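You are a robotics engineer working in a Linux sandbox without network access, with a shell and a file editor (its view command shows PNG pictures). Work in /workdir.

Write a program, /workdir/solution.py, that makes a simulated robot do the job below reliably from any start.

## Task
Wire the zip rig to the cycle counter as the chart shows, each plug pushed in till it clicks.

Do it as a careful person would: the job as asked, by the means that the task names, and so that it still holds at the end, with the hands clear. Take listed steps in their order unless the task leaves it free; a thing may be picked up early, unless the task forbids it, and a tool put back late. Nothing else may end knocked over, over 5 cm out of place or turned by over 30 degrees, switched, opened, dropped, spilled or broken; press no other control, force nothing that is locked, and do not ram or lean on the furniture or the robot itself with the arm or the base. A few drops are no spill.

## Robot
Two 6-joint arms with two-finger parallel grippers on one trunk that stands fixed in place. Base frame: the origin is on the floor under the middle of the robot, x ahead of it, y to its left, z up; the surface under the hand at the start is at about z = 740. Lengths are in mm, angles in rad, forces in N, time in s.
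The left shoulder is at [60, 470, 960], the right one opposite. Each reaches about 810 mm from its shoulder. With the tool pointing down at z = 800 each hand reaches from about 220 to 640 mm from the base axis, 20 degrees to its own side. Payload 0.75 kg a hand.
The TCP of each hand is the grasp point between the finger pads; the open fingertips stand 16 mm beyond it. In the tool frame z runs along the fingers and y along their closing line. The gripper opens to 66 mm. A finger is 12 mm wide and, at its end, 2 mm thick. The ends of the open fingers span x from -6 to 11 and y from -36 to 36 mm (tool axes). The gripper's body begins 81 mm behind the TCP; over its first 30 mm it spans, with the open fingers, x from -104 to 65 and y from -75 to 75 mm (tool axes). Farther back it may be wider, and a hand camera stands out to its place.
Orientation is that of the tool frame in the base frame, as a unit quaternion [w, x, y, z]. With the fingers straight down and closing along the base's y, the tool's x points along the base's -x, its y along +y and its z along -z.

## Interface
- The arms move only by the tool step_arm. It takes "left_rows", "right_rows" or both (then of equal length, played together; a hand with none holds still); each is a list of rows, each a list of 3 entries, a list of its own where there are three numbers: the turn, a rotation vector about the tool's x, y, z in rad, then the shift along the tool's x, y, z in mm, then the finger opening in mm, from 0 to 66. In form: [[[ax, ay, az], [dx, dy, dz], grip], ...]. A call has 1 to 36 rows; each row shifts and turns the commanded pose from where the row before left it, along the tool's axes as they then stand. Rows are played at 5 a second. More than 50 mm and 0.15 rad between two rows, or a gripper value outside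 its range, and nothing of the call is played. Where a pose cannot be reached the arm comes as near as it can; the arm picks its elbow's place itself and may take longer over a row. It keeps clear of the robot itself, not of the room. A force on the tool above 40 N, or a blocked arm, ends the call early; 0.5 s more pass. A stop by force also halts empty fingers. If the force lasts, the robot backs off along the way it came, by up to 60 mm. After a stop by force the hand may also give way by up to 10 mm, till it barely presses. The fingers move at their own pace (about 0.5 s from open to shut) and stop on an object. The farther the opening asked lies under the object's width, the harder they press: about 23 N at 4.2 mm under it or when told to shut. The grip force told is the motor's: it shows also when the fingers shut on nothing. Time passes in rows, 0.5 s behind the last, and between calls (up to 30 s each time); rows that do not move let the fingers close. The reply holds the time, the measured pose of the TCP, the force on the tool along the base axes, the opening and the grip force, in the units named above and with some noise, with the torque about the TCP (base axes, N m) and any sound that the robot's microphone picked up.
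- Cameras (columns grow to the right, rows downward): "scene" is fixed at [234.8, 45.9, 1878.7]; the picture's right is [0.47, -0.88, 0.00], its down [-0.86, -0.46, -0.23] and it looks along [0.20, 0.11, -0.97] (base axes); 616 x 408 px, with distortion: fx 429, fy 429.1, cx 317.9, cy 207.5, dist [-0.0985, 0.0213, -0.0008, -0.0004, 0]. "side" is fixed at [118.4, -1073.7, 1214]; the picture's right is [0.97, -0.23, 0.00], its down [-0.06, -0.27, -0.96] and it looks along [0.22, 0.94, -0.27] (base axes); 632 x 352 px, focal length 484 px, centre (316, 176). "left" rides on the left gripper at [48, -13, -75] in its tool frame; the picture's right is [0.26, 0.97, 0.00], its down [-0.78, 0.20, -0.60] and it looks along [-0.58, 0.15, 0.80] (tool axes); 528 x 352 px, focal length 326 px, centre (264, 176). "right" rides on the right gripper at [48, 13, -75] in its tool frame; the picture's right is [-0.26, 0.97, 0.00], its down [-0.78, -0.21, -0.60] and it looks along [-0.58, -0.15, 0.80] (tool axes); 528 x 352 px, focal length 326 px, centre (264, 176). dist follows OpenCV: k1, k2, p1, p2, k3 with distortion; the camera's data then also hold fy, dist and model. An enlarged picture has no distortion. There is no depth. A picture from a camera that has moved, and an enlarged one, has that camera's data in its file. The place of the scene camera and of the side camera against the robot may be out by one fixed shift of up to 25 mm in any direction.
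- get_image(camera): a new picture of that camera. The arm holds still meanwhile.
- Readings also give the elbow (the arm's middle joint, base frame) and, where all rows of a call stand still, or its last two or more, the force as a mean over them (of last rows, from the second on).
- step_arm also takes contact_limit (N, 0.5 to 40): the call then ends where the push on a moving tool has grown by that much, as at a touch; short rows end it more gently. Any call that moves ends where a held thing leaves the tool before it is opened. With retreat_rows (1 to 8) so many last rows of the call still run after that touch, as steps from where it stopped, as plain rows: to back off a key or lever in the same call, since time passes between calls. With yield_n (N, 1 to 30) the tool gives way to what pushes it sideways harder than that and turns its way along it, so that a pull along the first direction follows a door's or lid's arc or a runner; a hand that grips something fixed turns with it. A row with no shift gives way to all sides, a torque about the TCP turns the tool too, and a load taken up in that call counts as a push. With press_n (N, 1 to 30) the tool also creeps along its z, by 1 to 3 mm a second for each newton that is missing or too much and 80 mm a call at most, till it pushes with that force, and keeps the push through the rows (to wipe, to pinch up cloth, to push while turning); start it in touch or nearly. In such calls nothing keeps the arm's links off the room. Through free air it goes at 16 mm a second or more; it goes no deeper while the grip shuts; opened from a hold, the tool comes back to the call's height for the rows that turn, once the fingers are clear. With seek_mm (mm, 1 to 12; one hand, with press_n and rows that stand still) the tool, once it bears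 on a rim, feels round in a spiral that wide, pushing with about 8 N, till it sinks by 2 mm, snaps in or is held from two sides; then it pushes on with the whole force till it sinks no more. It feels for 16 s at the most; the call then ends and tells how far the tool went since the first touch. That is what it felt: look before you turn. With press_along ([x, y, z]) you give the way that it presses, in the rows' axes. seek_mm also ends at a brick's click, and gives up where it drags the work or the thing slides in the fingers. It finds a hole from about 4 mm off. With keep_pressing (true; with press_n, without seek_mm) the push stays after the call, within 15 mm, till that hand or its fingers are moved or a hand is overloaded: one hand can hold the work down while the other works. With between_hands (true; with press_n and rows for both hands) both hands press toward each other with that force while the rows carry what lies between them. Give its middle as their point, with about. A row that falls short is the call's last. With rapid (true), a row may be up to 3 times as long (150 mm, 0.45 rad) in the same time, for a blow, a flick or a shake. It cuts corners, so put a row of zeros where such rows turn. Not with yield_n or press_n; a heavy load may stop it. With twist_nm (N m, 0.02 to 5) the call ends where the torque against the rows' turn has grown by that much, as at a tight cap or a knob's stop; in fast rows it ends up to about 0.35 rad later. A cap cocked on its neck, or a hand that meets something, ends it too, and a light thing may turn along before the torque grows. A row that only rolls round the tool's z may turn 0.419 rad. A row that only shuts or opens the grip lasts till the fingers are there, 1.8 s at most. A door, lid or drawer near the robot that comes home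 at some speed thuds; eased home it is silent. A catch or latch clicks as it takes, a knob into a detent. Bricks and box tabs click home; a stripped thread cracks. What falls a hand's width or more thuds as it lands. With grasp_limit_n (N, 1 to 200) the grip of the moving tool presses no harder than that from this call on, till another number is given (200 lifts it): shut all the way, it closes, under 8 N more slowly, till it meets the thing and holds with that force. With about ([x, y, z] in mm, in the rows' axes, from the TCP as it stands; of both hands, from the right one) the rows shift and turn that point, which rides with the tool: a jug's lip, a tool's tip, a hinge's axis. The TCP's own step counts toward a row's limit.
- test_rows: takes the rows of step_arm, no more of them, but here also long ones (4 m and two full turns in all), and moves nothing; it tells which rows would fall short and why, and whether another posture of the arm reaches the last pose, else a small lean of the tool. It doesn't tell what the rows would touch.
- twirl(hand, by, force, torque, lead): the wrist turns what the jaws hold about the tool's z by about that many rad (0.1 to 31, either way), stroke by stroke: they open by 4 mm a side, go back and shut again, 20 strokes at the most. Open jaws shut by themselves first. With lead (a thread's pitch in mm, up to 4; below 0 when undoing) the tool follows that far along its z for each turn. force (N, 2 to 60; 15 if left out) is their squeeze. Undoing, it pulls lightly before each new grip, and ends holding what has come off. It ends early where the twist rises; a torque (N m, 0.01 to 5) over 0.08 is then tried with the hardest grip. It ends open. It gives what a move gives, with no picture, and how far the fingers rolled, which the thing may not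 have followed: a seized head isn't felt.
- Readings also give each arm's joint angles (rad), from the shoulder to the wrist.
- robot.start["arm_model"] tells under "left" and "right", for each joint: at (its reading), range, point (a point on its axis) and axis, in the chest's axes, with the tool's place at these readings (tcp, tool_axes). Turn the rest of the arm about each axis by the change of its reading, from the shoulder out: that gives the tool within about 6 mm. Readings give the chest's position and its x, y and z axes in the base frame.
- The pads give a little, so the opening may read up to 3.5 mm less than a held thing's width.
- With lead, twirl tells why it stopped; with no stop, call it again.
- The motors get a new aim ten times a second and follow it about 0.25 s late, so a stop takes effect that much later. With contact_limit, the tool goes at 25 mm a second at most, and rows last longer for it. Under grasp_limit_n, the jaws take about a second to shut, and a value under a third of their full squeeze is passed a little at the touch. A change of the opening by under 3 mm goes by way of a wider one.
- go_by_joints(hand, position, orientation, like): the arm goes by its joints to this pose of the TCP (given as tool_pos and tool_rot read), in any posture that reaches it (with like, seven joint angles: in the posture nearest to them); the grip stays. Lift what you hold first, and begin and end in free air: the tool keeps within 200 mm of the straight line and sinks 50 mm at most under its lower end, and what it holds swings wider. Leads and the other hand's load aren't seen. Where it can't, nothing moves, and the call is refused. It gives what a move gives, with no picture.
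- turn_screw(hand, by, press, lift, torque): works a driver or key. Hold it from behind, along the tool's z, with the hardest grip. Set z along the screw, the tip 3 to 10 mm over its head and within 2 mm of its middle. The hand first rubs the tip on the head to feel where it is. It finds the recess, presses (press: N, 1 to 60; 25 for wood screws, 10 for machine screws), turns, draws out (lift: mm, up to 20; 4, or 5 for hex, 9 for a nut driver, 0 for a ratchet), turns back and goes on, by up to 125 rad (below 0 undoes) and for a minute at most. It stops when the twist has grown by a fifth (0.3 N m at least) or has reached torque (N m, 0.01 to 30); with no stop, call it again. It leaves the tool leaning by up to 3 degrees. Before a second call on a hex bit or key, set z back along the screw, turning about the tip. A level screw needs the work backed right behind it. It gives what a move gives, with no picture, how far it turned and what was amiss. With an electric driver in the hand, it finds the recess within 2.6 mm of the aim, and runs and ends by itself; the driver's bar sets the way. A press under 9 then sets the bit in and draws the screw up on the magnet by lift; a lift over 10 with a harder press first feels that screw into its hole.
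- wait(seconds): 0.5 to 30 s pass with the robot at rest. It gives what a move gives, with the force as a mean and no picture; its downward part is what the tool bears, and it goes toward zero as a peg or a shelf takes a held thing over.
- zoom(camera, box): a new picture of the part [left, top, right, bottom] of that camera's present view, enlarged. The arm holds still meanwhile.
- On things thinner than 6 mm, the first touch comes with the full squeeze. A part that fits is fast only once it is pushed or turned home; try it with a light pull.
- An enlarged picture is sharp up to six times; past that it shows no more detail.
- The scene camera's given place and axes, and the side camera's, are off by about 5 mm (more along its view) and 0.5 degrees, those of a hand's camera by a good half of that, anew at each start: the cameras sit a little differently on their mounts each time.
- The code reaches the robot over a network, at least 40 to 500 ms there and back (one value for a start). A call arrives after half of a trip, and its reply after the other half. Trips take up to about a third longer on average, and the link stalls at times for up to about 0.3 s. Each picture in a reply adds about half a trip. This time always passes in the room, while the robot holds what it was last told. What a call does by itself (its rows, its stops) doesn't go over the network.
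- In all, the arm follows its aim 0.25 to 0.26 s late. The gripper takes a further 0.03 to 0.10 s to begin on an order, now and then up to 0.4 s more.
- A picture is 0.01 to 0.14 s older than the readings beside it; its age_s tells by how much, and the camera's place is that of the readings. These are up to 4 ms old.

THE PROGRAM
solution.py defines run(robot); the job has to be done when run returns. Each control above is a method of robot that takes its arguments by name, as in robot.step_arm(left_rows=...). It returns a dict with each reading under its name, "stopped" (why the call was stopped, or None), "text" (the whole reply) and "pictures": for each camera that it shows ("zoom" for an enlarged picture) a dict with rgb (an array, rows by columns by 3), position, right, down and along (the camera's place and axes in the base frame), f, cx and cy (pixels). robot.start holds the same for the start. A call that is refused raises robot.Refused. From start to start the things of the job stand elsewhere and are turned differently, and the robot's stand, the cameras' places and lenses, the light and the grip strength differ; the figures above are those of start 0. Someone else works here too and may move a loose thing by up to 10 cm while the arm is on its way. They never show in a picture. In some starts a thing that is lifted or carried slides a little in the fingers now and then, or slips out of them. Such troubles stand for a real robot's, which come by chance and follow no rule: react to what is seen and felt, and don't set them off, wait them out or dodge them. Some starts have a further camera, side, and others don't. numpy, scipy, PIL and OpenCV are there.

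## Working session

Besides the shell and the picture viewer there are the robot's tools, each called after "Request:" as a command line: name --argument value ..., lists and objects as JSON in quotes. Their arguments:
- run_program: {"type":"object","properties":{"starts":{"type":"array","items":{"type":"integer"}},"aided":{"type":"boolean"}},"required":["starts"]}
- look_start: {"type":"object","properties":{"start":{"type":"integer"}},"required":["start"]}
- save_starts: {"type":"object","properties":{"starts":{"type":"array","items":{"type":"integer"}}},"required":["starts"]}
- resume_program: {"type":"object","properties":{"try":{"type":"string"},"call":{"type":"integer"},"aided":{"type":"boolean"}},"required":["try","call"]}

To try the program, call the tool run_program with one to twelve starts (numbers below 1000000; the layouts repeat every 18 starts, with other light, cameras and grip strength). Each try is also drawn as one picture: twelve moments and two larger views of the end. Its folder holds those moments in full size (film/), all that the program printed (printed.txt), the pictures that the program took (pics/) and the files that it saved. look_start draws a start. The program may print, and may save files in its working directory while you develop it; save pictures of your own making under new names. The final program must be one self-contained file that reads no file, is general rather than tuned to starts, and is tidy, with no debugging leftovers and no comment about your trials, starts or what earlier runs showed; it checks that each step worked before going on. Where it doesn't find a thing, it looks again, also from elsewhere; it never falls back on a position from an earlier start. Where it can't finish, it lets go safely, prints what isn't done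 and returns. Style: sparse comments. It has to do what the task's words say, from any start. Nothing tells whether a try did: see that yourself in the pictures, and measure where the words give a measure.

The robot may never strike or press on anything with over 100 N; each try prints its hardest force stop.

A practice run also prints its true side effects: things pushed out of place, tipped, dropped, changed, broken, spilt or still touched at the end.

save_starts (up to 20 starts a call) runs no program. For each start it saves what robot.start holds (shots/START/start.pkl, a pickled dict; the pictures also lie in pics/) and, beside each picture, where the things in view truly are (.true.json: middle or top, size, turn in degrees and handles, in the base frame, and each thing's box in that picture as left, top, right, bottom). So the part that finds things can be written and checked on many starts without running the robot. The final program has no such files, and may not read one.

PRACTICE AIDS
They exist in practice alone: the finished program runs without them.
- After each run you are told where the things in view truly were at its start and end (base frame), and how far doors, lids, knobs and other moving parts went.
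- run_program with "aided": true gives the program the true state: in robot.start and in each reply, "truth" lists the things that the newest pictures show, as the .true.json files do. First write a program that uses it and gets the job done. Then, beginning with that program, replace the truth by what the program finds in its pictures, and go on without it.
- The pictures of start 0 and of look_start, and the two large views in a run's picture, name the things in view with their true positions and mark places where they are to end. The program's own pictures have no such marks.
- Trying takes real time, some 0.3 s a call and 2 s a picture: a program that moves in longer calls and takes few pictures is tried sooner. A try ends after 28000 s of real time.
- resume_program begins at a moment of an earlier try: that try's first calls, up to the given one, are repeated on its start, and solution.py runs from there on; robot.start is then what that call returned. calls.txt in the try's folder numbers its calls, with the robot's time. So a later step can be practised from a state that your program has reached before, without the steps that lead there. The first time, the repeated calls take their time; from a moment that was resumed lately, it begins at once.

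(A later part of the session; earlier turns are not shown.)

View /workdir/w/h315.png

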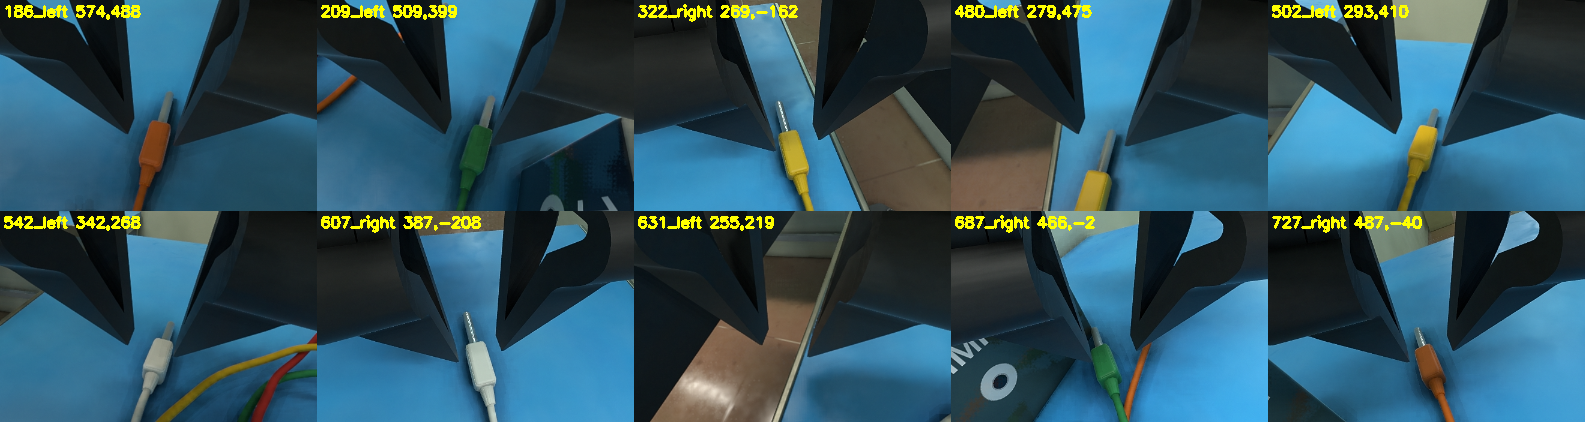

